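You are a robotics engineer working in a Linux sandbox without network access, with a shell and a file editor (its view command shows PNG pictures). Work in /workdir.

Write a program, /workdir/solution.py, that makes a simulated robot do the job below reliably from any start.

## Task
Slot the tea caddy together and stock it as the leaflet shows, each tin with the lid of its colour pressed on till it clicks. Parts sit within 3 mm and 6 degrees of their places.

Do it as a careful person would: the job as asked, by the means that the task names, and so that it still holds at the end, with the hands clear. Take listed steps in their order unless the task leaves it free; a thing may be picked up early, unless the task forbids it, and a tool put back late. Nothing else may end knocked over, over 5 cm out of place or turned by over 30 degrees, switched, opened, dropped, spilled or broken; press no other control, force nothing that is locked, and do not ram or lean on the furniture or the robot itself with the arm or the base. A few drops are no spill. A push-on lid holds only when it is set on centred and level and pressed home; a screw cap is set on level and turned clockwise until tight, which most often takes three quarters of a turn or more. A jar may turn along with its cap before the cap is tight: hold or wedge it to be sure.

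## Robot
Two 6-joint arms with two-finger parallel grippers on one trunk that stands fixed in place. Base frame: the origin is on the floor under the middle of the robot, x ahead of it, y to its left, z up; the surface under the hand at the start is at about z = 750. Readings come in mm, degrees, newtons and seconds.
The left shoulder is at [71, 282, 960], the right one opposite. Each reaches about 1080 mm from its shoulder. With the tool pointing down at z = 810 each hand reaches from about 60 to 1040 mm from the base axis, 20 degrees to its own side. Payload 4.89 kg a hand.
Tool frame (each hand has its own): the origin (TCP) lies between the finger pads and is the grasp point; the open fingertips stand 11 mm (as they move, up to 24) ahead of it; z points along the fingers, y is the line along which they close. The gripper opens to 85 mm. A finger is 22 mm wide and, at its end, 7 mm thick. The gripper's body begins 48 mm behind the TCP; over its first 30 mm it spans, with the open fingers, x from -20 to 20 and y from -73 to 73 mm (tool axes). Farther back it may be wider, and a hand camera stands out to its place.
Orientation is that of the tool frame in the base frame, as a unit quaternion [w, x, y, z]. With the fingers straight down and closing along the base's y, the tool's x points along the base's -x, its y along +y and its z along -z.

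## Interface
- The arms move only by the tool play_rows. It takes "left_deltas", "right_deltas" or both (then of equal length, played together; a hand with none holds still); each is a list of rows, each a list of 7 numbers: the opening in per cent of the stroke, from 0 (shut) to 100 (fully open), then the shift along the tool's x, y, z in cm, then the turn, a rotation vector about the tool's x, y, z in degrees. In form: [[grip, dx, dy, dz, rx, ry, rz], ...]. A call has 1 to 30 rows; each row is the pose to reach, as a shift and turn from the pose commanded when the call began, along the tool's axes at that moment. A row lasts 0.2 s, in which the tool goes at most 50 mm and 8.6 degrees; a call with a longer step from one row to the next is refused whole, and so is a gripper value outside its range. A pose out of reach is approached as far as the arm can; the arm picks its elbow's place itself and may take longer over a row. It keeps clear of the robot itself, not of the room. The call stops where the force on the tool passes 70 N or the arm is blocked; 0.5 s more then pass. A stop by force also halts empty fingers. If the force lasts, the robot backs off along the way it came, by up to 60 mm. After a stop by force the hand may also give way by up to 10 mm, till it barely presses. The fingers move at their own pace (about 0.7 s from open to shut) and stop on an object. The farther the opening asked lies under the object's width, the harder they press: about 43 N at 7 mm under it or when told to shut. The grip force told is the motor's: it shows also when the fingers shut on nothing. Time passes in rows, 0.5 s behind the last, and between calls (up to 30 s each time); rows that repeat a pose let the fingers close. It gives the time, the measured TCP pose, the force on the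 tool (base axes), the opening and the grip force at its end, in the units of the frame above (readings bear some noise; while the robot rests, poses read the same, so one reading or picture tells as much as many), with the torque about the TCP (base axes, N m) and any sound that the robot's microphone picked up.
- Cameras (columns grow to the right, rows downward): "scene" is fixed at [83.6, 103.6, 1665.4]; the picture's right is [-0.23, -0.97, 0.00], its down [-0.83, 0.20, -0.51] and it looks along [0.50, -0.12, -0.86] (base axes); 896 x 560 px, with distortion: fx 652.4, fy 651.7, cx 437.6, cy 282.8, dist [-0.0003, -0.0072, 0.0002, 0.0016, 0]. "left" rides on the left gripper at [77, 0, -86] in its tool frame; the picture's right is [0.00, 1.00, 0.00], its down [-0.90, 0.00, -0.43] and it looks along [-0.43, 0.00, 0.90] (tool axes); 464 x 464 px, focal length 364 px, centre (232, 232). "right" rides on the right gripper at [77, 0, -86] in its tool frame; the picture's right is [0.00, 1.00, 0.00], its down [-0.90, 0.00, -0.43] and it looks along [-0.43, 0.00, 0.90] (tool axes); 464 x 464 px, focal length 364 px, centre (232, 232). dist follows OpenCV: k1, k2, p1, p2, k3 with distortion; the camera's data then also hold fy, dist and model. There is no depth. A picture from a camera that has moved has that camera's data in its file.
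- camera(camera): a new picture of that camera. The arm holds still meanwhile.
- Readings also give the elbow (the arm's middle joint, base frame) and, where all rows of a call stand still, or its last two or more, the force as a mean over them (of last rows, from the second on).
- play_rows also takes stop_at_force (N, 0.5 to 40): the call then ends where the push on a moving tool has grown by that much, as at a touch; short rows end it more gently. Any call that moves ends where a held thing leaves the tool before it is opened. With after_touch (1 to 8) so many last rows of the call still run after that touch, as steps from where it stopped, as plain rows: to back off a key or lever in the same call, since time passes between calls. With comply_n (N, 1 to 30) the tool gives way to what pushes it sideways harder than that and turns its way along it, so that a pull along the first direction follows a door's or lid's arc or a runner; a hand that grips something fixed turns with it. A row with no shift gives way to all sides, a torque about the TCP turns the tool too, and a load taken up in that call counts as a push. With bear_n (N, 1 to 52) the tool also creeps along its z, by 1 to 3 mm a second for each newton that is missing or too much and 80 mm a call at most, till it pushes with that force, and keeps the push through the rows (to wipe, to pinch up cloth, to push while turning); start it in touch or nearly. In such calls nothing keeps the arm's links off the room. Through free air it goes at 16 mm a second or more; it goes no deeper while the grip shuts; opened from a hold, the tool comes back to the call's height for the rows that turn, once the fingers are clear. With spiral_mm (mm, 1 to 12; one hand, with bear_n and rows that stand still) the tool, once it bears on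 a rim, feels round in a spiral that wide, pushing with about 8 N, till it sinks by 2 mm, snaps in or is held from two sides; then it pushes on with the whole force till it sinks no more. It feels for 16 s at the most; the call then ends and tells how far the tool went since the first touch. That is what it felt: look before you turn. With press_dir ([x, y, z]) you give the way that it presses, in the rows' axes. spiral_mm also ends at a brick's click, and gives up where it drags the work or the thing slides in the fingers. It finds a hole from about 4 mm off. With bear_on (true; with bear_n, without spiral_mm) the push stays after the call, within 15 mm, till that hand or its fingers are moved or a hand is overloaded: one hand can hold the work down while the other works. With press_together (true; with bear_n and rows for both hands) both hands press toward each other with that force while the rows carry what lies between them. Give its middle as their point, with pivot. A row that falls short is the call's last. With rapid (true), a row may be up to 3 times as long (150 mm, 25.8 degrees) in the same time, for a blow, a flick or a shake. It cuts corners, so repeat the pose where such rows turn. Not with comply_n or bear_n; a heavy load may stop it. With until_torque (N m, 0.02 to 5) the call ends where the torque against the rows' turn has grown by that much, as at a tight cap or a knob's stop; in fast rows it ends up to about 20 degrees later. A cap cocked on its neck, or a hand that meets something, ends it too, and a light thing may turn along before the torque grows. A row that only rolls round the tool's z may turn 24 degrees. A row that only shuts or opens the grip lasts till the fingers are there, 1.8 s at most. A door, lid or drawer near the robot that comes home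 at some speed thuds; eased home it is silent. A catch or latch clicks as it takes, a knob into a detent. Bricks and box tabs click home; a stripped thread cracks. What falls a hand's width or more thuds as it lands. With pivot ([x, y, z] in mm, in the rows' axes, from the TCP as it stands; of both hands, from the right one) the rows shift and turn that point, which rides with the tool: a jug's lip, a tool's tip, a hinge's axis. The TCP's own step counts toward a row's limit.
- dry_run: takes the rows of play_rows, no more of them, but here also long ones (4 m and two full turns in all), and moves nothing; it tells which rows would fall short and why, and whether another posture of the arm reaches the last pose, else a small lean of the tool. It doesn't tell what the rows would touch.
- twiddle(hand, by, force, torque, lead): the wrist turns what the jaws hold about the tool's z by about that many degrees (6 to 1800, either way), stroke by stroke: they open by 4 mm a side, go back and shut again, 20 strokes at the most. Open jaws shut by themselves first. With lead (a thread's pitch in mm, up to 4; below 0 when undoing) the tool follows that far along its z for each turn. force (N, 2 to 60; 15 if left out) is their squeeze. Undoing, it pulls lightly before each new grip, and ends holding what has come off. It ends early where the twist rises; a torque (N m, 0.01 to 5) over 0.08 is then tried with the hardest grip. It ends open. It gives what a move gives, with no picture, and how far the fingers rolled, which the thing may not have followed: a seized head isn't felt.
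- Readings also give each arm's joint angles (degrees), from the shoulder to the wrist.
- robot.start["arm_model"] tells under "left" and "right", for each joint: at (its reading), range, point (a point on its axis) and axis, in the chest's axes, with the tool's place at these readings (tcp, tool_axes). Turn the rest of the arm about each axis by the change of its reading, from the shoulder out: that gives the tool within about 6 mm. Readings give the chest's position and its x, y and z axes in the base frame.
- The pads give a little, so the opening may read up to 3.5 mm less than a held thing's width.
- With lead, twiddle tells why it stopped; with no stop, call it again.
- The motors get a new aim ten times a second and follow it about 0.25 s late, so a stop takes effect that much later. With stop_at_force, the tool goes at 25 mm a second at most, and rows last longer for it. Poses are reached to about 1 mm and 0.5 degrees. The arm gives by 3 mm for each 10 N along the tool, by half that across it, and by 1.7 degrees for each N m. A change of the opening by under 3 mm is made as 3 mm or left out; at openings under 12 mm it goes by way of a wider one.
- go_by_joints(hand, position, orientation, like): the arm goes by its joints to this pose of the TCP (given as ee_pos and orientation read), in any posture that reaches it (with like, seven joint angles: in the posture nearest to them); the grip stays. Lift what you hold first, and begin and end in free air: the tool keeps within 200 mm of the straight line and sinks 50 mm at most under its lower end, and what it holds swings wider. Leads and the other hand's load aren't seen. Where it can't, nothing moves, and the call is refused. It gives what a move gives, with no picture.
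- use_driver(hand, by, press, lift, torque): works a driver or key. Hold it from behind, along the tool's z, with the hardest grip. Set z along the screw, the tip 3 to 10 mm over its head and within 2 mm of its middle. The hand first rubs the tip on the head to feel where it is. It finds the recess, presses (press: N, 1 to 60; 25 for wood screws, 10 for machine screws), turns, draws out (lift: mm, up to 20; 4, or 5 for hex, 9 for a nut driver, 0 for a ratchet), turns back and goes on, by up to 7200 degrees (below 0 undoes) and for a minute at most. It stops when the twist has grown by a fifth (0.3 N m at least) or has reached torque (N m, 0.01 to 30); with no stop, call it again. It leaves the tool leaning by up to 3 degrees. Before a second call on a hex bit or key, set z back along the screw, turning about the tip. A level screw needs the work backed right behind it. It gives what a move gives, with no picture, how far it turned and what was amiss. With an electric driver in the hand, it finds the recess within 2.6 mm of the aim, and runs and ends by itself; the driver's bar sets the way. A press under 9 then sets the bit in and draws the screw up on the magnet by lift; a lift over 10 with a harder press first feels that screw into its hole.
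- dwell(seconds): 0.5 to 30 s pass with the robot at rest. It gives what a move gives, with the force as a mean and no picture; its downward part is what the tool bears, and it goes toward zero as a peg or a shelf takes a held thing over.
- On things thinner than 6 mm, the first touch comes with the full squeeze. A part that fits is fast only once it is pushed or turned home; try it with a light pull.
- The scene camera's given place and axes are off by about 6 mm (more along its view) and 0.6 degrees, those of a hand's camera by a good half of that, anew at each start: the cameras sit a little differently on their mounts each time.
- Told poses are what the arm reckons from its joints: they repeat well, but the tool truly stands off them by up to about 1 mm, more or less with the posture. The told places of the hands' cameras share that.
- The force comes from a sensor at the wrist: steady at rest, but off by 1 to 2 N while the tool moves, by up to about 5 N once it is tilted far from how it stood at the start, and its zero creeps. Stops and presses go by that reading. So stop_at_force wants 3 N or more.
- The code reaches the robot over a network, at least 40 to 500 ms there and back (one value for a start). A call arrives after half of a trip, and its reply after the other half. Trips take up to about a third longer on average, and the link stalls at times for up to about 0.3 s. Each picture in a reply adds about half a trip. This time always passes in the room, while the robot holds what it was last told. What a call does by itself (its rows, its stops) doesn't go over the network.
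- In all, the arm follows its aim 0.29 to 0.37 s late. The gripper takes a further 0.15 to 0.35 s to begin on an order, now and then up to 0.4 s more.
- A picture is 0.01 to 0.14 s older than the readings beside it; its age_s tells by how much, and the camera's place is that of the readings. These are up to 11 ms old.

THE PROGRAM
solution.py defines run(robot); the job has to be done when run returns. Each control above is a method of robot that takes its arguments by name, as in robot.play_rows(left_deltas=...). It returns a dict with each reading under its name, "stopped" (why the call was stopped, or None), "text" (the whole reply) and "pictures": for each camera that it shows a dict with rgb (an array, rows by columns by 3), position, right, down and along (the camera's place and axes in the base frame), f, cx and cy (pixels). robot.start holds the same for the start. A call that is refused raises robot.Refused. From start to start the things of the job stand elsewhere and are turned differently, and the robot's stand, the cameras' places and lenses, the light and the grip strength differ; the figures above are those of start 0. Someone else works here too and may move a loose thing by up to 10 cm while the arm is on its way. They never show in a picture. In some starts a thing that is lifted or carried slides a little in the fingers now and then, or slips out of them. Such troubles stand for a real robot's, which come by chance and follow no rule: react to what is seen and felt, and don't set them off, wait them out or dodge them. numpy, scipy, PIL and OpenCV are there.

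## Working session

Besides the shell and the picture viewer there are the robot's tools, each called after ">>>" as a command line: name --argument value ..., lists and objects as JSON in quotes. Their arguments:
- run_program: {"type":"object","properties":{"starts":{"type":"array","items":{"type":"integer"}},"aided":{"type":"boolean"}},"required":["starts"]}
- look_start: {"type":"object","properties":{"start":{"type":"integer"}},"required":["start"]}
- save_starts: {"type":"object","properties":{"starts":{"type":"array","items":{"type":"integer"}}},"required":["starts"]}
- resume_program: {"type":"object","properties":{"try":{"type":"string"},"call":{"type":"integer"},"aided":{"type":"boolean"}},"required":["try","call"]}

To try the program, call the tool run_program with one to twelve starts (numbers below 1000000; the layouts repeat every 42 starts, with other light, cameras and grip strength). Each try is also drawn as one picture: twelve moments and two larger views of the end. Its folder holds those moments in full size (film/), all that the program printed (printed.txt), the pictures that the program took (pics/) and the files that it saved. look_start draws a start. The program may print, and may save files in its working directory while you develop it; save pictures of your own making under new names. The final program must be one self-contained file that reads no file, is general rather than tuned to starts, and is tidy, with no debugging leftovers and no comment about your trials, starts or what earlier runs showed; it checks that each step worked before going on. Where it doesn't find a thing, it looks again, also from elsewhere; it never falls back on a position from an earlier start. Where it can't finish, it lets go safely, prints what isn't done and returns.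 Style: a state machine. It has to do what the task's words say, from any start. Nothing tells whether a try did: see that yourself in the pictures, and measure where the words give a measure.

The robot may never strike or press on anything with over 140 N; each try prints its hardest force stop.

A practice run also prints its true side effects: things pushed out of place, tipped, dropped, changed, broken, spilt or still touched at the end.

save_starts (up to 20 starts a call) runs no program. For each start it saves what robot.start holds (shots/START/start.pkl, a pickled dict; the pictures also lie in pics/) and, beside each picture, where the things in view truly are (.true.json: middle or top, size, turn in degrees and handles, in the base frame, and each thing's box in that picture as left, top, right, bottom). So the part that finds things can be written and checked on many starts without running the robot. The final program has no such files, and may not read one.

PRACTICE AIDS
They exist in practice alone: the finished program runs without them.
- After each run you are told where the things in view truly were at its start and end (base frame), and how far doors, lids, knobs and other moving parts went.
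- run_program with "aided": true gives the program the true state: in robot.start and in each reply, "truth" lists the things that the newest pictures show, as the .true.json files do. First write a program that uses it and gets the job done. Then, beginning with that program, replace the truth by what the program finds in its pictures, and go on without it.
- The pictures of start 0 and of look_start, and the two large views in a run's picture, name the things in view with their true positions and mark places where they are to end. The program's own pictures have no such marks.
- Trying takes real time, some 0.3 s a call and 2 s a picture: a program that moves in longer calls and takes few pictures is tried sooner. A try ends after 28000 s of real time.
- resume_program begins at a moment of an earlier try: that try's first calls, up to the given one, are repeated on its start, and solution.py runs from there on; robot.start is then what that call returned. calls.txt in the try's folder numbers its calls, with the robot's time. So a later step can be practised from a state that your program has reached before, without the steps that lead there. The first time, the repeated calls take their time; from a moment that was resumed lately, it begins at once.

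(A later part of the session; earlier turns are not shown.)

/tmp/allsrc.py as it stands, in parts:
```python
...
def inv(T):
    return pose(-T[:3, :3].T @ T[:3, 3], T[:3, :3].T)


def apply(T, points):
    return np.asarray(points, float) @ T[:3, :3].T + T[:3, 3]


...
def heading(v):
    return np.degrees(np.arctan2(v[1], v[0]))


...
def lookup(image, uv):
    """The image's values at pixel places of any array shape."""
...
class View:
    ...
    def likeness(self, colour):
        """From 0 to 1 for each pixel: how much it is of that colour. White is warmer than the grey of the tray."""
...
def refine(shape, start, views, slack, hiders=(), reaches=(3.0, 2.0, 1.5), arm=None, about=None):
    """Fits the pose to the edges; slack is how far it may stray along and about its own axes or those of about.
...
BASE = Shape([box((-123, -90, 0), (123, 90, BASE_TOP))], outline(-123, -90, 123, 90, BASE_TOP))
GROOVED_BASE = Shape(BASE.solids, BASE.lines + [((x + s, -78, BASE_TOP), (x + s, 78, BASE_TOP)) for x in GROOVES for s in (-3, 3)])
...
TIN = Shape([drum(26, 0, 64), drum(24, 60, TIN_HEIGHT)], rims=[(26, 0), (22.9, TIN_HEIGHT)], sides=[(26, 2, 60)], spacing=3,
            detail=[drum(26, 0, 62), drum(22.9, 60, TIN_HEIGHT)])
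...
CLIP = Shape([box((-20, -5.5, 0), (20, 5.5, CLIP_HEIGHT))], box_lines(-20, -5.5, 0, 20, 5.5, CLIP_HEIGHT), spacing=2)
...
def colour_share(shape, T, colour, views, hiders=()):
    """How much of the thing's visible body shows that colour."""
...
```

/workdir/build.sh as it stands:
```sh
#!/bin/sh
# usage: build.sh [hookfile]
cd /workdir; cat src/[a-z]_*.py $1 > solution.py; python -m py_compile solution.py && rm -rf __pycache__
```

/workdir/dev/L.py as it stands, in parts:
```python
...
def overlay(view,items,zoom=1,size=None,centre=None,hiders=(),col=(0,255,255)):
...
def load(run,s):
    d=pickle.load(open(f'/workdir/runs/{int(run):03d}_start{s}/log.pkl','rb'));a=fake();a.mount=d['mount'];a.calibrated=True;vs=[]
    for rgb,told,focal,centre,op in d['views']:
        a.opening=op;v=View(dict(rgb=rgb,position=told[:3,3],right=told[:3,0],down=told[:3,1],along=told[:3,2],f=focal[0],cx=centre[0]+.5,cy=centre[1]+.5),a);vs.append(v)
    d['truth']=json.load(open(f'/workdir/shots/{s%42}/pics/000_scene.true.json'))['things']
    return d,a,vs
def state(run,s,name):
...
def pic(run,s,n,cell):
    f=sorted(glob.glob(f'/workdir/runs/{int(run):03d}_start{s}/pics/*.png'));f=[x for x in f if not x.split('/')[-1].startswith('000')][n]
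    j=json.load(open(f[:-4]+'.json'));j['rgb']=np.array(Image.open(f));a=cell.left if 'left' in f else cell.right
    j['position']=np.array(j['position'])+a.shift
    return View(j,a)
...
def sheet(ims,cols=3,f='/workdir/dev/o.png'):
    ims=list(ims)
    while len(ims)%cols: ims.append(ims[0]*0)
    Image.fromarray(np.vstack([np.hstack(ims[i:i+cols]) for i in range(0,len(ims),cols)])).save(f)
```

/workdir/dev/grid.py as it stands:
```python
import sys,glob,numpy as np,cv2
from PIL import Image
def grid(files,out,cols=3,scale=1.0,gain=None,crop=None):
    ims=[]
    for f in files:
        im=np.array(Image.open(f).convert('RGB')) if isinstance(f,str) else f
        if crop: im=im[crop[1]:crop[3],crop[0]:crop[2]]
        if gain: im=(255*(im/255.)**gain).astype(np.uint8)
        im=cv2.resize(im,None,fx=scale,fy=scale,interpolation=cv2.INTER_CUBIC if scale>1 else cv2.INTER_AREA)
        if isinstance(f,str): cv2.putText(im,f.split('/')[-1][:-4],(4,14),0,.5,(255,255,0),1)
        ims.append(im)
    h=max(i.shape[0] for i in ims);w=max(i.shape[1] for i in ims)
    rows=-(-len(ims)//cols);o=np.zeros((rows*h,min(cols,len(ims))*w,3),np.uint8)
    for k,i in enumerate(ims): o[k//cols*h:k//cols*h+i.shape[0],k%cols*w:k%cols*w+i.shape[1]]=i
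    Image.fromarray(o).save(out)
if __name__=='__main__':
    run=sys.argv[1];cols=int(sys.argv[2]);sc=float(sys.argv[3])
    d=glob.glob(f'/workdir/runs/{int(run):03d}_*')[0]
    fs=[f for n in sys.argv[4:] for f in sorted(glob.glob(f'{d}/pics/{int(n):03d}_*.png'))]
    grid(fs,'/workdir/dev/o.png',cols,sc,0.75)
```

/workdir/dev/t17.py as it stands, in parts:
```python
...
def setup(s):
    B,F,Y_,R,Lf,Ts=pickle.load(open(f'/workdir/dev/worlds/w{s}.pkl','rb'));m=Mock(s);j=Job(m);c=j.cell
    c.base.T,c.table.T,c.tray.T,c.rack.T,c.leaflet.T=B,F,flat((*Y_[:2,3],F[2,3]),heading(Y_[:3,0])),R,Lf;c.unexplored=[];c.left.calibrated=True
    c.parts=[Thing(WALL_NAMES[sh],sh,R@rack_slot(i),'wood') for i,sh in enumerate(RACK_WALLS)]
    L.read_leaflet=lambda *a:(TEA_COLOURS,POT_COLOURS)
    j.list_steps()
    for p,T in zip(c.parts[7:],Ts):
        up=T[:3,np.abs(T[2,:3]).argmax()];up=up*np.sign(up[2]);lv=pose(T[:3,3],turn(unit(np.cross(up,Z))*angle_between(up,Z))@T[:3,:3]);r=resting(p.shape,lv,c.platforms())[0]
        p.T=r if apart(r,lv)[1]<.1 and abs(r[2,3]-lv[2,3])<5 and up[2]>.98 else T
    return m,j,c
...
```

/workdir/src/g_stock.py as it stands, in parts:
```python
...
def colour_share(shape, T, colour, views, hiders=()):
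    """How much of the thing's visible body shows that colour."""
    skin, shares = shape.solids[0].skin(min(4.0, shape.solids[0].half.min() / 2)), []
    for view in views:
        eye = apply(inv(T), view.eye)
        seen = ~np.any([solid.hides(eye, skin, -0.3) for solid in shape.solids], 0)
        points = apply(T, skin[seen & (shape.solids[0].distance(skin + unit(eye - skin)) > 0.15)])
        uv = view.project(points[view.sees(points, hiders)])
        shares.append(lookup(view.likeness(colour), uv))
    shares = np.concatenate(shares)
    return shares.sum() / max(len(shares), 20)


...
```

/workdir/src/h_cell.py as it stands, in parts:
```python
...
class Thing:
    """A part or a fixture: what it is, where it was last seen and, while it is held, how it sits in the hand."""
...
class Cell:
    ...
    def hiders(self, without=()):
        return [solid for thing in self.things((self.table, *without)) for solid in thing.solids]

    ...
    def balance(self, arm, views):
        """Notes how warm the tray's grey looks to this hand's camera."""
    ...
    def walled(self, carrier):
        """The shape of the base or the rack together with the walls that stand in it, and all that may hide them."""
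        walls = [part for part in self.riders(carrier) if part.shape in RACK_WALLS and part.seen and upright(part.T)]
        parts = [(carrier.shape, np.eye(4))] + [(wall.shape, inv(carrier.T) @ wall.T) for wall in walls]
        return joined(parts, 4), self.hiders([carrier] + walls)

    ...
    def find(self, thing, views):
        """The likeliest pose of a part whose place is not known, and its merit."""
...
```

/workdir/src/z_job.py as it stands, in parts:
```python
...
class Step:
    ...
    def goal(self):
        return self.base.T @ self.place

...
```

```bash
cd /workdir/dev && cat > t36.py <<'EOF'
from L import *
for f in sys.argv[1:]:
    s=int(f.split('start')[1].split('/')[0]);j=state(0,0,f);c=j.cell
    w=pickle.load(open(f'/workdir/dev/worlds/w{s}.pkl','rb'))
    for p,T in zip(c.parts[7:],w[5]): p.T=T
    c.balance(c.left,j.views);out=[]
    for p in c.parts[7:]:
        q=Thing(p.name,p.shape,None,p.colour);q.strayed=True
        T,m=c.find(q,j.views)
        if m>.35: out.append(f'{p.name} {m:.2f} {apply(inv(c.table.T),T[:3,3]).round()}')
    a=c.left;m0=a.mount;vs=j.views[2:8];res=[]
    for d in (0,-6,6):
        a.mount=np.r_[0,0,d,0,0,0.]
        T,s1=refine(BASE,c.base.T,vs,(8,8,3,.1,.1,3),[],(12,8,5,3,2,1.5),a)
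        _,s2=refine(GROOVED_BASE,T,vs,np.zeros(6),[],(1.5,))
        res.append(f'{s1:.2f}/{s2:.2f}/{np.abs(a.mount-m0).max():.1f}')
    print(s,*out,*res,sep=' | ',flush=True)
EOF
F=$(for d in ../runs/014_start* ../runs/015_start19; do ls $d/state_0*find_stock.pkl | head -1; done); (python t36.py $(echo "$F" | head -6) > /tmp/a.txt & python t36.py $(echo "$F" | tail -5) > /tmp/b.txt; wait; cat /tmp/a.txt /tmp/b.txt); python t17.py 20 0 12 19 | cut -c1-400
```

```text
10 | 1.00/0.93/0.1 | 1.00/0.93/0.1 | 1.00/0.93/0.1
11 | 1.00/0.89/0.0 | 1.00/0.89/0.1 | 1.00/0.89/0.1
4 | 1.00/0.88/0.1 | 1.00/0.88/0.1 | 1.00/0.88/0.0
5 | 1.00/0.94/0.1 | 1.00/0.94/0.1 | 1.00/0.94/0.1
7 | white name clip 0.96 [461.  44.   5.] | 0.99/0.94/0.0 | 0.99/0.94/0.0 | 0.99/0.94/0.0
8 | 0.99/0.87/0.0 | 0.99/0.87/0.0 | 0.99/0.87/0.0
19 | 0.98/0.90/0.1 | 0.97/0.90/0.1 | 0.98/0.90/0.1
20 shwa:12/38 whcl:15/38 19
0 whcl*:7/45 yeli:12/15 22
0 FLIP whcl*:11/15 whcl*:8/35 yeli:12/15 24
12 whpo*:9/30 whcl*:22/48 brcl*:7/44 [blue name clip: the blue name clip cannot be got at] reti:14/44 [green lid: the green lid cannot be got at] [blue pot: the blue pot cannot be got at] 46
12 FLIP whpo*:9/30 whcl*:22/48 brcl*:11/14 brcl*:10/25 [blue name clip: the blue name clip cannot be got at] reti:14/44 [green lid: the green lid cannot be got at] [blue pot: the blue pot cannot be got at] 54
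19 whcl*:18/28 whcl*:8/35 [brown name clip: the brown name clip cannot be got at] [green lid: the green lid cannot be got at] [white pot: the white pot cannot be got at] [brown pot: the brown pot cannot be got at] 41
19 FLIP whcl*:18/28 whcl*:7/45 [brown name clip: the brown name clip cannot be got at] [green lid: the green lid cannot be got at] [white pot: the white pot cannot be got at] [brown pot: the brown pot cannot be got at] 41Traceback (most recent call last):
  File "/workdir/dev/t36.py", line 9, in <module>
    T,m=c.find(q,j.views)
        ~~~~~~^^^^^^^^^^^
  File "/tmp/allsrc.py", line 1329, in find
    return self.grounded(thing, *found, nearest_views(views, found[0][:3, 3] + 20 * Z, 5, self.hiders([self.tray])))
           ~~~~~~~~~~~~~^^^^^^^^^^^^^^^^^^^^^^^^^^^^^^^^^^^^^^^^^^^^^^^^^^^^^^^^^^^^^^^^^^^^^^^^^^^^^^^^^^^^^^^^^^^^
  File "/tmp/allsrc.py", line 1298, in grounded
    found = fit_loose(thing.shape, thing.colour, rest, views, self.hiders([thing]), SLIDING)
  File "/tmp/allsrc.py", line 1009, in fit_loose
    return T, support * min(1.0, colour_share(shape, T, colour, views, hiders) / 0.55)
                                 ~~~~~~~~~~~~^^^^^^^^^^^^^^^^^^^^^^^^^^^^^^^^^
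  File "/tmp/allsrc.py", line 960, in colour_share
    shares = np.concatenate(shares)
ValueError: need at least one array to concatenate
```

```bash
cd /workdir && python - <<'EOF'
def sub(f,a,b):
    s=open(f).read(); assert s.count(a)==1,(f,a,s.count(a)); open(f,'w').write(s.replace(a,b))
sub('src/g_stock.py',"        shares.append(lookup(view.likeness(colour), uv))\n    shares = np.concatenate(shares)\n    return shares.sum() / max(len(shares), 20)","        shares.extend(lookup(view.likeness(colour), uv))\n    return float(np.sum(shares)) / max(len(shares), 20)")
EOF
cat dev/t17.py | head -30
```

```text
from L import *
import L
def setup(s):
    B,F,Y_,R,Lf,Ts=pickle.load(open(f'/workdir/dev/worlds/w{s}.pkl','rb'));m=Mock(s);j=Job(m);c=j.cell
    c.base.T,c.table.T,c.tray.T,c.rack.T,c.leaflet.T=B,F,flat((*Y_[:2,3],F[2,3]),heading(Y_[:3,0])),R,Lf;c.unexplored=[];c.left.calibrated=True
    c.parts=[Thing(WALL_NAMES[sh],sh,R@rack_slot(i),'wood') for i,sh in enumerate(RACK_WALLS)]
    L.read_leaflet=lambda *a:(TEA_COLOURS,POT_COLOURS)
    j.list_steps()
    for p,T in zip(c.parts[7:],Ts):
        up=T[:3,np.abs(T[2,:3]).argmax()];up=up*np.sign(up[2]);lv=pose(T[:3,3],turn(unit(np.cross(up,Z))*angle_between(up,Z))@T[:3,:3]);r=resting(p.shape,lv,c.platforms())[0]
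        p.T=r if apart(r,lv)[1]<.1 and abs(r[2,3]-lv[2,3])<5 and up[2]>.98 else T
    return m,j,c
def test(s,flip=False):
  m,j,c=setup(s);c.calibrate=lambda arm:setattr(arm,'calibrated',True);out=[];t0=time.time()
  for p in c.parts[16:]:
      if flip and not upright(p.T): p.T=p.T@pose(CLIP_HEIGHT*Z,turn(X*180));out.append('FLIP')
  if flip and not out: return
  for st in j.steps:
    j.step=st;n=0
    while not st.done:
        n+=1;j.thing=st.thing
        try:
            if n>6: raise Trouble('loop')
            c.inspect(c.left,j.thing)
            r=j.choose()
            while r.__name__=='sight':
                if st.tries>12: raise Trouble('tries')
                r=j.choose()
            th,p,a=j.thing,j.plan,j.arm;k=KINDS[th.shape]
            th.T=th.T@flat((0,0,0),p.grasp.twist);c.go(a,th.T@p.grasp.tool@pose(-APPROACH*Z),grip=p.opening);a.move(th.T@p.grasp.tool,grip=p.grasp.width)
```

```bash
cd /workdir/dev && sed -i 's/c.left.calibrated=True/c.left.calibrated=c.right.calibrated=True/' t17.py && F=$(for d in ../runs/014_start*; do ls $d/state_0*find_stock.pkl | head -1; done); (python t36.py $(echo "$F" | sed -n 3,6p) > /tmp/a.txt; python t17.py 0 1 2 3 4 5 6 7 8 9 >> /tmp/a.txt ) & (cd /workdir/dev; python t17.py 10 11 12 13 14 15 17 19 20 22 29 > /tmp/b.txt); wait; cat /tmp/a.txt /tmp/b.txt | cut -c1-230
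```

```text
12 | 0.98/0.89/0.0 | 0.98/0.89/0.0 | 0.97/0.89/0.0
14 | 1.00/0.92/0.1 | 1.00/0.92/0.1 | 1.00/0.92/0.1
15 | 1.00/0.94/0.1 | 1.00/0.94/0.1 | 1.00/0.94/0.1
20 | white name clip 0.38 [381. 117.   6.] | 1.00/0.95/0.1 | 1.00/0.95/0.1 | 1.00/0.96/0.1
0 whcl*:7/45 yeli:12/15 23
0 FLIP whcl*:11/15 whcl*:8/35 yeli:12/15 25
1 yeli:12/33 blpo:13/48 24
2 blcl:22/15 23
3 whcl*:9 whcl*:7/45 yeti*:13/48 blcl*:21/38 reti:12/38 36
3 FLIP whcl*:7/30 yeti*:13/48 blcl*:21/38 reti:12/38 34
4 whcl*:10/15 whcl*:8/35 28
4 FLIP whcl*:10/15 whcl*:7/45 27
5 brcl*:9/25 blclR:14/15 reti:12/38 yeli:12/33 24
5 FLIP brcl*:9/15 brcl*:7/45 blclR:14/15 reti:12/38 yeli:12/33 25
6 blclR:11/15 reliR:14/15 whpoR:15/38 blpo:13/48 22
7 whcl*R:11/45 brclR:9 blclR:11 grtiR:9 reti:12/38 reliR:15/22 whpoR:12/15 brpoR:9 blpoR:9 26
7 FLIP whcl*R:14/15 whcl*:7/45 brclR:9 blclR:11 grtiR:9 reti:12/38 reliR:15/22 whpoR:12/15 brpoR:9 blpoR:9 34
8 whcl:12/28 blcl*:5 23
9 whcl*:9/25 retiR:15/28 grliR:12/10 28
9 FLIP whcl*:10/5 whcl*:7/45 retiR:15/28 grliR:12/10 33
10 reti*:7/15 blcl:18/28 yeti:11/35 35
11  21
12 whclR:25/38 brcl*:7/44 blclR:13/15 retiR:15/29 grliR:13/10 whpo:9/34 blpoR:14/28 24
12 FLIP whclR:25/38 brcl*:11/14 brcl*:10/25 blclR:13/15 retiR:15/29 grliR:13/10 whpo:9/34 blpoR:14/28 33
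13 whcl*:7/45 blclR:14/15 grli:13/38 26
13 FLIP whcl*:9/15 whcl*:11/25 blclR:14/15 grli:13/38 25
14 whcl*:7/45 whpo*:7/15 blcl*:15/15 33
14 FLIP whcl*:11/15 whcl*:9/25 whpo*:7/15 blcl*:15/15 37
15 whcl*R:20/38 blcl:16/28 reti:12/38 grliR:12 reliR:14/15 yeliR:15/15 26
17 brclR:9 yeli:13/43 whpo:13/48 brpoR:15/20 blpoR:15/28 21
19 whcl*R:13/35 brcl*R:26/38 grliR:13/15 whpoR:15/24 brpoR:14/28 26
19 FLIP whcl*R:17/35 brcl*R:26/38 grliR:13/15 whpoR:15/24 brpoR:14/28 27
20 shwa:12/38 whcl:15/38 20
22 brcl*R:13/28 blclR:12/15 grtiR:9 grliR:14/28 reliR:13/15 yeliR:16/28 whpoR:11/15 blpoR:9 27
29 whclR:11 blclR:10 retiR:15/28 grliR:19/28 brpo:11/38 26
```

```bash
cd /workdir && ./build.sh dev/hook.py
```

```text
(no output)
```

>>> run_program --starts '[12,19,20,7]'

```text
start 12: the program ran to its end; ended at 1043 s after 462 calls; force stops 0; side effects: none; picture: runs/017_start12/film.png
truly, at the start (base frame, mm): caddy base middle [477.0, -41.0, 760.0], turned -38.0 degrees; short wall middle [641.0, 123.0, 785.0], turned 41.0 degrees; short wall middle [663.0, 97.0, 785.0], turned 41.0 degrees; short wall middle [686.0, 71.0, 785.0], turned 41.0 degrees; short wall middle [708.0, 45.0, 785.0], turned 41.0 degrees; long wall middle [619.0, 149.0, 780.0], turned 41.0 degrees; long wall middle [597.0, 174.0, 780.0], turned 41.0 degrees; tall wall middle [575.0, 200.0, 810.0], turned 41.0 degrees; green tea tin middle [725.0, -209.0, 793.0], turned -45.0 degrees; red tea tin middle [917.0, -194.0, 790.0], turned -54.0 degrees; yellow tea tin middle [899.0, -63.0, 787.0], turned 104.0 degrees; white pot middle [842.0, -133.0, 798.0], turned 146.0 degrees; white name clip middle [849.0, -243.0, 766.0], turned 21.0 degrees; brown pot middle [654.0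, -141.0, 800.0], turned 38.0 degrees; brown name clip middle [530.0, -283.0, 755.0], turned 98.0 degrees; blue pot middle [848.0, -326.0, 794.0], turned 149.0 degrees
truly, at the end (base frame, mm): caddy base middle [470.0, -39.0, 760.0], turned -39.0 degrees; short wall middle [550.0, -103.0, 787.0], turned 51.0 degrees; short wall middle [497.0, -60.0, 787.0], turned 51.0 degrees; short wall middle [444.0, -18.0, 787.0], turned 51.0 degrees; short wall middle [391.0, 25.0, 787.0], turned 51.0 degrees; long wall middle [427.0, -92.0, 792.0], turned -39.0 degrees; long wall middle [470.0, -39.0, 792.0], turned -39.0 degrees; tall wall middle [514.0, 14.0, 823.0], turned -39.0 degrees; green tea tin middle [438.0, 29.0, 807.0], turned -23.0 degrees; red tea tin middle [917.0, -194.0, 790.0], turned -54.0 degrees; yellow tea tin middle [899.0, -63.0, 787.0], turned 104.0 degrees; white pot middle [842.0, -133.0, 798.0], turned 146.0 degrees; white name clip middle [374.0, -49.0, 807.0], turned -39.0 degrees; brown pot middle [654.0, -141.0, 800.0], turned 38.0 degrees; brown name clip middle [428.0, -93.0, 807.0], turned 141.0 degrees; blue pot middle [848.0, -326.0, 794.0], turned 149.0 degrees
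Not done: green tin, red tin, yellow tin, green lid, red lid, yellow lid, white pot, brown pot, blue pot (the green tin is not to be found).
462 calls survey@18 recover@236 recover@247 survey@326 survey@332 survey@349 survey@375 survey@392 survey@418 survey@435

start 19: the program ran to its end; ended at 1476 s after 617 calls; force stops 0; side effects: none; picture: runs/017_start19/film.png
truly, at the start (base frame, mm): caddy base middle [501.0, -3.0, 760.0], turned -44.0 degrees; short wall middle [679.0, 156.0, 785.0], turned 45.0 degrees; short wall middle [703.0, 132.0, 785.0], turned 45.0 degrees; short wall middle [727.0, 107.0, 785.0], turned 45.0 degrees; short wall middle [751.0, 83.0, 785.0], turned 45.0 degrees; long wall middle [655.0, 180.0, 780.0], turned 45.0 degrees; long wall middle [631.0, 204.0, 780.0], turned 45.0 degrees; tall wall middle [607.0, 228.0, 810.0], turned 45.0 degrees; green tea tin middle [760.0, -173.0, 793.0], turned -45.0 degrees; red tea tin middle [820.0, -233.0, 793.0], turned -45.0 degrees; yellow tea tin middle [728.0, -92.0, 793.0], turned 19.0 degrees; white pot middle [940.0, -194.0, 798.0], turned -15.0 degrees; white name clip middle [676.0, -359.0, 755.0], turned 149.0 degrees; brown pot middle [892.0, -270.0, 794.0], turned 80.0 degrees; brown name clip middle [1021.0, -85.0, 760.0], turned 123.0 degrees; blue pot middle [880.0, 7.0, 794.0], turned -2.0 degrees
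truly, at the end (base frame, mm): caddy base middle [500.0, -5.0, 760.0], turned -44.0 degrees; short wall middle [573.0, -77.0, 787.0], turned 46.0 degrees; short wall middle [524.0, -29.0, 787.0], turned 46.0 degrees; short wall middle [475.0, 18.0, 787.0], turned 46.0 degrees; short wall middle [427.0, 66.0, 787.0], turned 46.0 degrees; long wall middle [452.0, -54.0, 792.0], turned 136.0 degrees; long wall middle [500.0, -5.0, 792.0], turned -44.0 degrees; tall wall middle [547.0, 43.0, 822.0], turned -45.0 degrees; green tea tin middle [665.0, 339.0, 787.0], turned -45.0 degrees; red tea tin middle [820.0, -233.0, 793.0], turned -45.0 degrees; yellow tea tin middle [728.0, -92.0, 793.0], turned 19.0 degrees; white pot middle [940.0, -194.0, 798.0], turned -15.0 degrees; white name clip middle [403.0, -7.0, 807.0], turned 136.0 degrees; brown pot middle [892.0, -270.0, 794.0], turned 80.0 degrees; brown name clip middle [453.0, -55.0, 807.0], turned 136.0 degrees; blue pot middle [880.0, 7.0, 794.0], turned -2.0 degrees
Not done: brown name clip, blue name clip, green tin, red tin, yellow tin, green lid, red lid, yellow lid, white pot, brown pot, blue pot (the base is not to be found).
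617 calls survey@18 press@106 press@114 press@122 recover@284 recover@287 recover@363 recover@374 recover@385 recover@396 recover@407 recover@418 recover@429 recover@440

start 20: the program ran to its end; ended at 188 s after 89 calls; force stops 0; side effects: none; picture: runs/017_start20/film.png
truly, at the start (base frame, mm): caddy base middle [346.0, 359.0, 760.0], turned -3.0 degrees; short wall middle [370.0, 590.0, 785.0], turned 90.0 degrees; short wall middle [404.0, 590.0, 785.0], turned 90.0 degrees; short wall middle [438.0, 590.0, 785.0], turned 90.0 degrees; short wall middle [472.0, 590.0, 785.0], turned 90.0 degrees; long wall middle [336.0, 590.0, 780.0], turned 90.0 degrees; long wall middle [302.0, 590.0, 780.0], turned 90.0 degrees; tall wall middle [268.0, 590.0, 810.0], turned 90.0 degrees; green tea tin middle [660.0, 415.0, 793.0], turned 0.0 degrees; red tea tin middle [786.0, 353.0, 793.0], turned -65.0 degrees; yellow tea tin middle [582.0, 322.0, 793.0], turned -135.0 degrees; white pot middle [629.0, 635.0, 794.0], turned -174.0 degrees; white name clip middle [827.0, 230.0, 760.0], turned 155.0 degrees; brown pot middle [666.0, 556.0, 797.0], turned 94.0 degrees; brown name clip middle [489.0, 229.0, 760.0], turned 43.0 degrees; blue pot middle [583.0, 524.0, 800.0], turned -123.0 degrees
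truly, at the end (base frame, mm): caddy base middle [346.0, 359.0, 760.0], turned -3.0 degrees; short wall middle [370.0, 590.0, 785.0], turned 90.0 degrees; short wall middle [404.0, 590.0, 785.0], turned 90.0 degrees; short wall middle [438.0, 590.0, 785.0], turned 90.0 degrees; short wall middle [472.0, 590.0, 785.0], turned 90.0 degrees; long wall middle [336.0, 590.0, 780.0], turned 90.0 degrees; green tea tin middle [660.0, 415.0, 793.0], turned 0.0 degrees; red tea tin middle [786.0, 353.0, 793.0], turned -65.0 degrees; yellow tea tin middle [582.0, 322.0, 793.0], turned -135.0 degrees; white pot middle [629.0, 635.0, 794.0], turned -174.0 degrees; white name clip middle [827.0, 230.0, 760.0], turned 155.0 degrees; brown pot middle [666.0, 556.0, 797.0], turned 94.0 degrees; brown name clip middle [489.0, 229.0, 760.0], turned 43.0 degrees; blue pot middle [583.0, 524.0, 800.0], turned -123.0 degrees; blue name clip middle [678.0, 335.0, 766.0], turned -164.0 degrees; green tin lid middle [832.0, 453.0, 757.0], turned -7.0 degrees
Not done: short wall, short wall, short wall, short wall, long wall, long wall, tall wall, white name clip, brown name clip, blue name clip, green tin, red tin, yellow tin, green lid, red lid, yellow lid, white pot, brown pot, blue pot (the short wall cannot be got at).
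89 calls survey@18 recover@50 recover@54 recover@57 recover@60 recover@63 recover@66 recover@69 recover@72 recover@75 recover@78 recover@81 recover@84 recover@87

start 7: the program ran to its end; ended at 992 s after 483 calls; force stops 0; side effects: none; picture: runs/017_start7/film.png
truly, at the start (base frame, mm): caddy base middle [494.0, -71.0, 760.0], turned -41.0 degrees; short wall middle [679.0, 85.0, 785.0], turned 45.0 degrees; short wall middle [703.0, 61.0, 785.0], turned 45.0 degrees; short wall middle [727.0, 37.0, 785.0], turned 45.0 degrees; short wall middle [751.0, 13.0, 785.0], turned 45.0 degrees; long wall middle [655.0, 109.0, 780.0], turned 45.0 degrees; long wall middle [631.0, 133.0, 780.0], turned 45.0 degrees; tall wall middle [607.0, 157.0, 810.0], turned 45.0 degrees; green tea tin middle [760.0, -244.0, 793.0], turned -45.0 degrees; red tea tin middle [968.0, -73.0, 787.0], turned 22.0 degrees; yellow tea tin middle [711.0, -98.0, 792.0], turned -140.0 degrees; white pot middle [960.0, -233.0, 794.0], turned 140.0 degrees; white name clip middle [607.0, -353.0, 755.0], turned 121.0 degrees; brown pot middle [845.0, -228.0, 800.0], turned -44.0 degrees; brown name clip middle [774.0, -384.0, 766.0], turned 148.0 degrees; blue pot middle [864.0, -142.0, 794.0], turned 58.0 degrees
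truly, at the end (base frame, mm): caddy base middle [489.0, -64.0, 760.0], turned -39.0 degrees; short wall middle [570.0, -129.0, 787.0], turned 51.0 degrees; short wall middle [517.0, -86.0, 787.0], turned 51.0 degrees; short wall middle [464.0, -43.0, 787.0], turned 51.0 degrees; short wall middle [411.0, 0.0, 787.0], turned 51.0 degrees; long wall middle [448.0, -117.0, 792.0], turned -39.0 degrees; long wall middle [490.0, -65.0, 792.0], turned 141.0 degrees; tall wall middle [533.0, -12.0, 823.0], turned 141.0 degrees; green tea tin middle [760.0, -244.0, 793.0], turned -45.0 degrees; red tea tin middle [968.0, -73.0, 787.0], turned 22.0 degrees; yellow tea tin middle [711.0, -98.0, 792.0], turned -140.0 degrees; white pot middle [960.0, -233.0, 794.0], turned 140.0 degrees; white name clip middle [607.0, -353.0, 755.0], turned 121.0 degrees; brown pot middle [845.0, -228.0, 800.0], turned -44.0 degrees; brown name clip middle [774.0, -384.0, 766.0], turned 148.0 degrees; blue pot middle [864.0, -142.0, 794.0], turned 58.0 degrees
Not done: tall wall, white name clip, brown name clip, blue name clip, green tin, red tin, yellow tin, green lid, red lid, yellow lid, white pot, brown pot, blue pot (the base is not to be found).
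483 calls survey@18 recover@64 survey@66 recover@82 survey@84 recover@131 survey@132 press@157 press@165 press@173 replan@292 recover@311 recover@320 recover@329
```

```bash
cd /workdir; cat runs/017_start12/log.txt | cut -c1-150 | sed -n '1,22p;118,260p'
```

```text
find_caddy None call 0 pic 0 t 0 
   calibrate left [-2.9, -1.7, -2.7, -0.2, -0.4, -0.1] [0.0, 0.0, 0.0]
survey None call 18 pic 9 t 29 None
   balance left -0.032
   find green lid 16 0.88 ([643.7, 56.8, 2.7], 4)
   find red lid 16 0.88 ([384.8, 122.2, 6.0], 0)
   find yellow lid 16 0.86 ([430.2, 300.4, 6.0], 0)
   find green tin 16 0.8 ([489.2, 214.4, 6.0], 0)
   find red tin 16 0.86 ([614.9, 356.3, 3.0], 8)
   find yellow tin 16 0.85 ([509.3, 441.4, 0.0], 0)
   find white pot 16 0.82 ([518.3, 342.5, 5.7], 11)
   find brown pot 16 0.63 ([391.3, 212.2, 6.0], 0)
   find brown pot 17 0.62 ([391.6, 212.1, 6.0], 0)
   find brown pot 18 0.65 ([391.8, 212.1, 6.0], 0)
   find brown pot 19 0.81 ([391.8, 212.1, 6.0], 0)
   find blue pot 19 0.79 ([659.2, 218.1, 0.0], 0)
   find white name clip 19 0.87 ([600.7, 277.2, 6.0], 0)
   find brown name clip 19 0.79 ([409.9, 32.6, 4.4], 87)
   find blue name clip 19 0.78 ([649.6, 127.3, -0.0], 0)
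   balance right -0.037
   calibrate right [-0.9, -1.5, -2.7, -0.1, -0.1, -0.9] [1.6, 0.2, 0.1]
sight short wall call 56 pic 27 t 108 
   fit white name clip 1 1.0 [0.5, 0.1]
   slot 0 None
   slot 21.0 0.008
   plan right final 23.8 lean 38 open 22.0
   fit_level 1 0.84 [1.2, 0.4]
   fit white name clip 2 0.96 [0.8, 1.0]
   fit_level 1 0.96 [0.3, 0.0]
   fit_held [-0.9, -0.8, 2.0]
   feel 6 True 1.2 [0.7, -0.5, 1.1]
   feel 25 True 1.1 [0.9, 0.4, 1.5]
   follow base True [0.9, 0.1]
   fit_level 1 1.0 [0.9, 0.0]
   fit white name clip 1 1.0 [1.3, 0.2]
   error [0.9, 0.0, 0.0] True
sight brown name clip call 227 pic 68 t 484 
   fit brown name clip 1 0.89 [1.6, 3.3]
   fit brown name clip 2 0.73 [0.8, 1.6]
   slot 0 None
   slot 21.0 0.021
   plan left STOPOVER 7.6 lean 46 open 51.0
recover brown name clip call 236 pic 70 t 512 the left arm finds no free way
   feel 25 False 0.6 [0.1, 0.4, -0.7]
sight brown name clip call 238 pic 70 t 517 
   fit brown name clip 1 0.84 [0.9, 8.6]
   fit brown name clip 2 0.84 [0.8, 6.1]
   slot 0 0.224
   slot 21.0 None
   plan left STOPOVER 9.1 lean 46 open 51.0
recover brown name clip call 247 pic 72 t 551 the left arm finds no free way
   feel 25 False -0.1 [0.2, 1.1, 0.2]
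sight brown name clip call 249 pic 72 t 556 
   fit brown name clip 1 0.91 [0.9, 3.6]
   fit brown name clip 2 0.81 [0.7, 1.8]
   slot 0 0.202
   slot 21.0 0.022
   plan left STOPOVER 8.2 lean 46 open 51.0
   fit_level 1 0.98 [0.5, 1.1]
   fit brown name clip 3 0.84 [0.3, 1.1]
   fit_held [0.6, 0.9, -1.8]
   feel 6 True -0.3 [1.2, 1.7, 3.6]
sight brown name clip call 268 pic 76 t 607 
   fit brown name clip 1 0.99 [1.4, 1.3]
   slot 0 None
   slot 21.0 0.01
   plan left final 5.6 lean 0 open 22.0
   fit_level 1 0.77 [0.2, 0.5]
   fit brown name clip 2 0.87 [0.1, 0.5]
   fit_held [-0.5, 0.2, 1.5]
   feel 6 True 1.2 [-0.1, -0.4, 1.1]
   feel 25 False 0.3 [-2.5, 2.2, 22.5]
   fit_level 1 0.63 [0.9, 0.0]
   fit brown name clip 1 0.65 [0.9, 0.7]
   fit_level 2 0.44 [0.6, 0.0]
   fit brown name clip 2 0.73 [1.0, 0.5]
   error [0.7, 1.0, 0.5] True
sight blue name clip call 287 pic 81 t 650 
   fit blue name clip 1 0.89 [0.9, 0.5]
   slot 0 None
   slot 21.0 0.007
   plan right final 13.1 lean 15 open 22.0
   fit_level 1 0.88 [0.6, 0.4]
   fit blue name clip 2 0.89 [0.2, 0.6]
   fit_level 1 0.88 [0.4, 0.2]
   fit_held [-0.1, -0.1, 1.0]
   feel 6 True 1.3 [-0.1, -0.3, 2.2]
   feel 25 True 0.8 [-0.3, 0.0, 2.5]
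   fit_level 1 0.99 [0.4, 0.1]
   fit blue name clip 1 0.99 [0.9, 0.4]
   error [0.4, 0.0, 0.0] True
sight green tin call 307 pic 85 t 693 
   fit green tin 1 0.95 [0.6, 0.0]
   plan left final 6.9 lean 15 open 63.0
   fit_level 1 0.89 [0.1, 0.0]
   fit green tin 2 0.91 [0.0, 0.0]
   fit_held [-0.7, 0.3, 0.1]
   feel 6 True -0.6 [0.3, -1.0, 0.1]
   fit_level 1 0.37 [1.1, 0.0]
   fit green tin 1 0.43 [0.8, 0.0]
   fit_level 2 0.37 [0.4, 0.0]
   fit green tin 2 0.44 [3.3, 1.9]
survey green tin call 326 pic 90 t 736 the green tin is not to be found
   find green tin 3 0.0 False
survey green tin call 332 pic 93 t 748 the green tin is not to be found
   find green tin 11 0.0 False
survey green tin call 349 pic 101 t 777 the green tin is not to be found
   find green tin 22 0.0 False
survey green tin call 375 pic 112 t 843 the green tin is not to be found
   find green tin 8 0.0 False
survey green tin call 392 pic 120 t 874 the green tin is not to be found
   find green tin 19 0.0 False
survey green tin call 418 pic 131 t 940 the green tin is not to be found
   find green tin 8 0.0 False
survey green tin call 435 pic 139 t 971 the green tin is not to be found
   find green tin 19 0.0 False
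finish green tin call 461 pic 150 t 1037 
```

```bash
cd /workdir/dev && cat > t37.py <<'EOF'
from L import *
j=state(17,12,'322');c=j.cell;t=j.thing
print(j.step.goal[:3,3],t.T[:3,3],c.base.T[:3,3],heading(c.base.T[:3,0]))
ims=[]
for n in (88,89):
    v=pic(17,12,n,c);hid=c.hiders([t])
    print(refine(TIN,t.T,[v],(5,5,.05,.05,.05,0),hid,(3,2.5,2,1.5))[1],colour_share(TIN,t.T,'green',[v],hid))
    ims.append(overlay(v,[(TIN,t.T)],2,500,t.middle,hid))
j=state(17,12,'283');c=j.cell;t=j.thing
for n in (79,80):
    v=pic(17,12,n,c);hid=c.hiders([t])
    ims.append(overlay(v,[(CLIP,j.step.goal)],4,500,t.middle,hid))
sheet(ims,4)
EOF
ls ../runs/017_start12 | grep -E "_(28|32)"; python t37.py
```

```text
state_283_check.pkl
state_287_sight.pkl
state_289_choose.pkl
state_322_check.pkl
[439.96  29.65 769.6 ] [440.03  29.1  769.6 ] [471.74 -39.51 749.58] -38.755431500270916
0.7777777777777778 0.33780653211805556
0.7872340425531915 0.41904115676879883
```

View /workdir/dev/o.png

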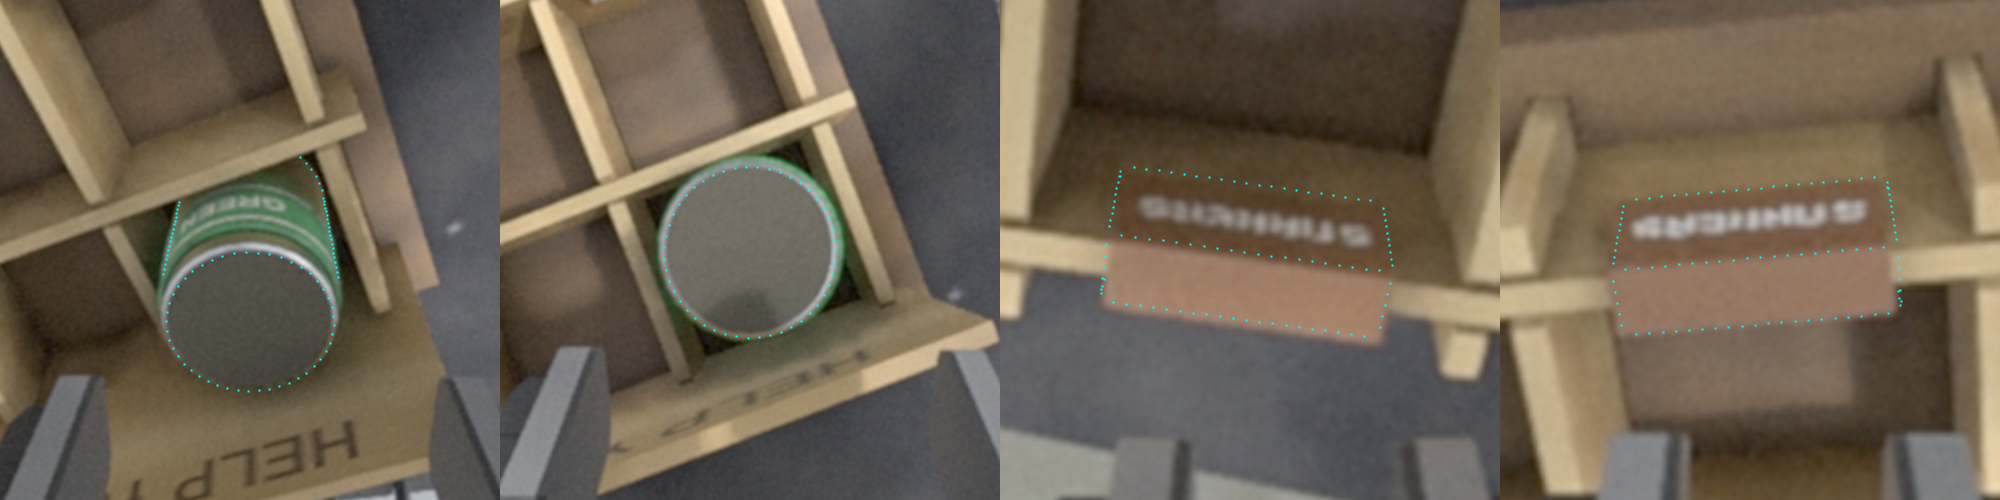

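```bash
cd /workdir && grep -n -E "follow base|relocate" runs/017_start12/log.txt | tr '\n' ';'; echo; cat runs/017_start7/log.txt | cut -c1-170 | sed -n '17,215p' | grep -v -E "^   fit(_level| .* [12] 0\.[89])"
```

```text
65:   follow base True [1.9, 0.0];100:   follow base False [0.0, 0.0];101:   relocate base [6.7, 0.9];113:   follow base True [0.9, 0.1];128:   follow base True [0.9, 0.1];
   balance right 0.002
   calibrate right [-0.1, -3.0, 8.2, -0.1, 0.1, -0.1] [-1.0, -1.1, -0.2]
sight short wall call 52 pic 24 t 115 
   plan left final 4.6 lean 0 open 16.0
   fit_held [-0.1, 0.6, -2.2]
   STOP 64 stopped in row 4 (left hand): the held thing left the tool; the commanded pose is now the measured one []
recover short wall call 64 pic 27 t 146 the short wall slipped out of the fingers
   feel 25 False 0.1 [-1.4, -0.3, -1.1]
survey short wall call 66 pic 27 t 150 the short wall is not to be found
   find short wall 3 0.85 ([76.6, 144.4, 10.3], 0)
sight short wall call 72 pic 30 t 160 
   plan left final 4.6 lean 0 open 16.0
   fit_held [0.4, -0.6, -0.4]
recover short wall call 82 pic 33 t 179 the short wall slipped out of the fingers
   STOP 83 stopped in row 1 (left hand): the held thing left the tool; the commanded pose is now the measured one []
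   feel 25 False -0.2 [-0.6, 0.1, -1.2]
survey short wall call 84 pic 33 t 182 the short wall is not to be found
   find short wall 3 0.83 ([76.4, 145.3, 9.9], 0)
sight short wall call 90 pic 36 t 192 
   plan left final 4.6 lean 0 open 16.0
   fit_held [0.3, 0.3, -0.4]
   feel 6 True -0.3 [-0.4, -0.2, 0.6]
   feel 18 False -0.6 [-3.3, 2.4, 17.3]
   error [0.0, -0.0, 0.0] True
sight short wall call 107 pic 40 t 225 
   plan left final 4.6 lean 0 open 16.0
   fit_held [-0.1, 0.8, -0.1]
   feel 6 True -0.3 [-0.3, 0.1, 0.6]
   feel 18 False -0.5 [-3.5, 0.8, 16.4]
   error [0.0, -0.0, 0.0] True
sight short wall call 124 pic 44 t 259 
   fit short wall 1 0.79 [0.2, 0.2]
   plan left final 4.6 lean 0 open 16.0
   STOP 131 stopped in row 5 (left hand): the held thing left the tool; the commanded pose is now the measured one []
recover short wall call 131 pic 46 t 273 the short wall slipped out of the fingers
survey short wall call 132 pic 46 t 275 the short wall is not to be found
   find short wall 3 0.88 ([233.0, 395.8, 7.8], 0)
sight short wall call 138 pic 49 t 285 
   plan left final 4.6 lean 0 open 16.0
   fit_held [0.7, -0.4, -1.4]
   feel 6 True 5.3 [-0.4, -0.4, 0.5]
   feel 18 True 5.3 [-0.3, -0.6, 0.6]
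   fit short wall 2 0.71 [3.8, 2.4]
   error [0.6, 3.7, 2.4] False
press short wall call 157 pic 54 t 324 
   feel 33 True 27.0 [-1.9, -0.5, 2.1]
   error [0.3, 4.6, 3.6] False
press short wall call 165 pic 56 t 346 
   feel 36 True 26.2 [-1.2, -0.7, 1.8]
   error [0.3, 4.4, 3.7] False
press short wall call 173 pic 58 t 367 
   feel 39 True 26.3 [-1.1, -1.0, 1.9]
   error [0.2, 4.9, 3.7] False
sight short wall call 183 pic 60 t 391 
   plan left final 4.6 lean 4 open 16.0
   fit_held [-0.1, -0.3, -0.6]
   feel 6 True -0.2 [-0.9, -0.4, 0.4]
   feel 18 False -0.3 [-1.3, 1.8, 14.7]
   error [0.0, -0.0, 0.0] True
sight short wall call 200 pic 64 t 426 
   fit short wall 1 0.79 [0.4, 0.4]
   plan left final 4.6 lean 0 open 16.0
   fit_held [0.2, 0.1, 0.1]
   feel 6 True -0.5 [-0.8, -0.5, 0.4]
   feel 18 False -0.6 [-3.7, 2.4, 13.9]
   error [0.0, -0.0, 0.0] True
sight long wall call 217 pic 68 t 460 
   plan left final 7.4 lean 0 open 16.0
   fit_held [-0.0, 0.2, -0.1]
   feel 6 True -0.3 [-0.8, -0.4, 0.2]
   feel 22 True -0.3 [-1.2, -0.2, 0.0]
   error [0.0, -0.0, 0.0] True
sight long wall call 234 pic 72 t 496 
sight tall wall call 236 pic 73 t 501 
   plan left STOPOVER 4.6 lean 0 open 16.0
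   fit_held [-0.0, -0.7, 0.4]
   feel 6 True -0.2 [-0.8, 0.0, 0.5]
sight long wall call 252 pic 77 t 533 
   plan left final 5.4 lean 0 open 16.0
   fit_held [-0.0, -0.3, 0.3]
   feel 6 True 0.2 [-0.7, -0.1, 0.2]
   feel 22 False 0.1 [-4.8, 3.9, 20.1]
   follow base False [0.0, 0.0]
   relocate base [1.8, 0.1]
   error [0.0, -0.3, 0.2] True
sight tall wall call 275 pic 84 t 577 
   plan left final 5.2 lean 0 open 16.0
   fit_held [-0.0, 0.0, -0.4]
   follow base False [0.0, 0.0]
   relocate base [3.0, 0.2]
replan tall wall call 292 pic 90 t 609 
   fit_held [-0.0, 0.2, 0.0]
   follow base False [0.0, 0.0]
   feel 7 True 16.5 [-1.9, 1.3, -2.6]
   STOP 297 None []
   feel 7 True 14.4 [-1.5, 0.5, 1.0]
   STOP 299 None []
   feel 7 True 13.3 [-3.1, 1.9, 0.2]
   feel 22 True 12.9 [-2.8, 1.6, -0.6]
   follow base False [0.0, 0.0]
   error [12.6, -5.3, 1.6] False
recover tall wall call 311 pic 95 t 676 the base is not to be found
sight tall wall call 312 pic 95 t 680 
   follow base False [0.0, 0.0]
recover tall wall call 320 pic 99 t 692 the base is not to be found
sight tall wall call 321 pic 99 t 696 
   follow base False [0.0, 0.0]
recover tall wall call 329 pic 103 t 708 the base is not to be found
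sight tall wall call 330 pic 103 t 712 
   follow base False [0.0, 0.0]
recover tall wall call 338 pic 107 t 724 the base is not to be found
sight tall wall call 339 pic 107 t 728 
   follow base False [0.0, 0.0]
recover tall wall call 347 pic 111 t 740 the base is not to be found
sight tall wall call 348 pic 111 t 745 
   follow base False [0.0, 0.0]
recover tall wall call 356 pic 115 t 757 the base is not to be found
sight tall wall call 357 pic 115 t 761 
   follow base False [0.0, 0.0]
recover tall wall call 365 pic 119 t 773 the base is not to be found
sight tall wall call 366 pic 119 t 777 
   follow base False [0.0, 0.0]
recover tall wall call 374 pic 123 t 789 the base is not to be found
sight tall wall call 375 pic 123 t 794 
   follow base False [0.0, 0.0]
recover tall wall call 383 pic 127 t 806 the base is not to be found
sight tall wall call 384 pic 127 t 810 
   follow base False [0.0, 0.0]
recover tall wall call 392 pic 131 t 822 the base is not to be found
sight tall wall call 393 pic 131 t 826 
   follow base False [0.0, 0.0]
recover tall wall call 401 pic 135 t 839 the base is not to be found
sight tall wall call 402 pic 135 t 842 
   follow base False [0.0, 0.0]
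recover tall wall call 410 pic 139 t 855 the base is not to be found
sight tall wall call 411 pic 139 t 859 
```

```bash
cd /workdir && sed -n 92,104p runs/017_start12/log.txt; grep -A9 -E "^#(63|64|82|131) " runs/017_start7/trace.txt | grep -v "^right" | cut -c1-220; echo; grep -A12 -E "^#(26[0-9]) " runs/017_start7/trace.txt | grep -E "^#|left_(ee|force|open)|clock" | tr '\n' ' ' | sed 's/#/\n#/g' | cut -c1-220
```

```text
   plan left final 5.2 lean 0 open 16.0
   fit_level 1 0.93 [1.0, 0.1]
   fit long wall 2 0.93 [1.1, 0.2]
   fit_held [-0.0, -0.9, 0.5]
   feel 7 True 19.0 [-0.3, 0.2, -0.7]
   STOP 174 None []
   feel 6 True -1.1 [-0.1, 0.2, 1.7]
   feel 22 True -1.1 [0.2, 0.1, 0.5]
   follow base False [0.0, 0.0]
   relocate base [6.7, 0.9]
   fit_level 1 0.95 [0.8, 0.0]
   fit long wall 1 0.96 [6.8, 0.6]
   error [0.0, 0.0, 0.0] True
#64 play_rows []
clock: 145.8
left_ee_pos: [416.1, -4.5, 853.7]
left_force: [-0.5, -0.2, -0.2]
left_opening: 0.0
left_gripper_force: 24.6
--
#82 play_rows []
clock: 178.6
left_ee_pos: [416.2, -4.2, 852.5]
left_force: [-0.9, 0.5, -0.6]
left_opening: 0.0
left_gripper_force: 24.9
--
#131 play_rows []
clock: 273.4
left_ee_pos: [702.6, 61.2, 897.0]
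left_force: [0.0, -0.2, -0.3]
left_opening: 0.0
left_gripper_force: 25.2


#260 play_rows [] clock: 550.7 left_ee_pos: [493.5, -71.1, 902.2] left_force: [-0.7, 0.3, -0.7] left_opening: 4.8 
#262 play_rows [] clock: 552.4 left_ee_pos: [493.5, -70.6, 882.2] left_force: [-0.4, -0.1, -0.5] left_opening: 4.8 
#263 play_rows [('stop_at_force', 7)] clock: 556.2 left_ee_pos: [493.8, -71.0, 818.5] left_force: [-0.3, -0.2, -0.6] left_opening: 4.8 
#264 play_rows [('stop_at_force', 6)] clock: 558.1 left_ee_pos: [493.5, -71.0, 813.6] left_force: [-0.7, -0.1, 0.2] left_opening: 4.8 
#265 play_rows [('stop_at_force', 22)] clock: 560.4 left_ee_pos: [493.6, -71.2, 813.5] left_force: [-4.8, 3.9, 20.1] left_opening: 4.8 
#266 play_rows [] clock: 562.7 left_ee_pos: [493.6, -71.2, 813.5] left_force: [-0.6, 0.0, -0.1] left_opening: 12.8 
#267 play_rows [] clock: 564.6 left_ee_pos: [493.7, -71.0, 893.3] left_force: [-0.7, -0.4, -0.9] left_opening: 12.8 
#268 play_rows [] clock: 568.8 left_ee_pos: [544.2, -17.3, 983.7] left_force: [-0.1, 0.8, -1.3] left_opening: 12.8 
#270 play_rows [] clock: 571.5 
```

```bash
cd /workdir/dev && ls ../runs/017_start7 | grep -E "state_(2[5-9]|3[01])" | tr '\n' ' '; cat > t38.py <<'EOF'
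from L import *
f=sorted(glob.glob('/workdir/runs/017_start7/state_26*_check.pkl'))[0]
j=state(0,0,f);c=j.cell;t=j.thing
print(c.base.T[:3,3],heading(c.base.T[:3,0]))
ims=[];sh,hid=c.walled(c.base)
for n in (79,80,81,82,83,86,87,88):
    v=pic(17,7,n,c)
    ims.append(overlay(v,[(sh,c.base.T)],1,hiders=hid))
sheet(ims,4)
EOF
python t38.py
```

```text
state_250_check.pkl state_252_sight.pkl state_254_choose.pkl state_259_carry.pkl state_267_check.pkl state_275_sight.pkl state_277_choose.pkl state_282_carry.pkl state_292_carry.pkl state_303_check.pkl state_311_recover.pkl state_312_sight.pkl [492.34 -72.11 749.18] -40.62675156241016
```

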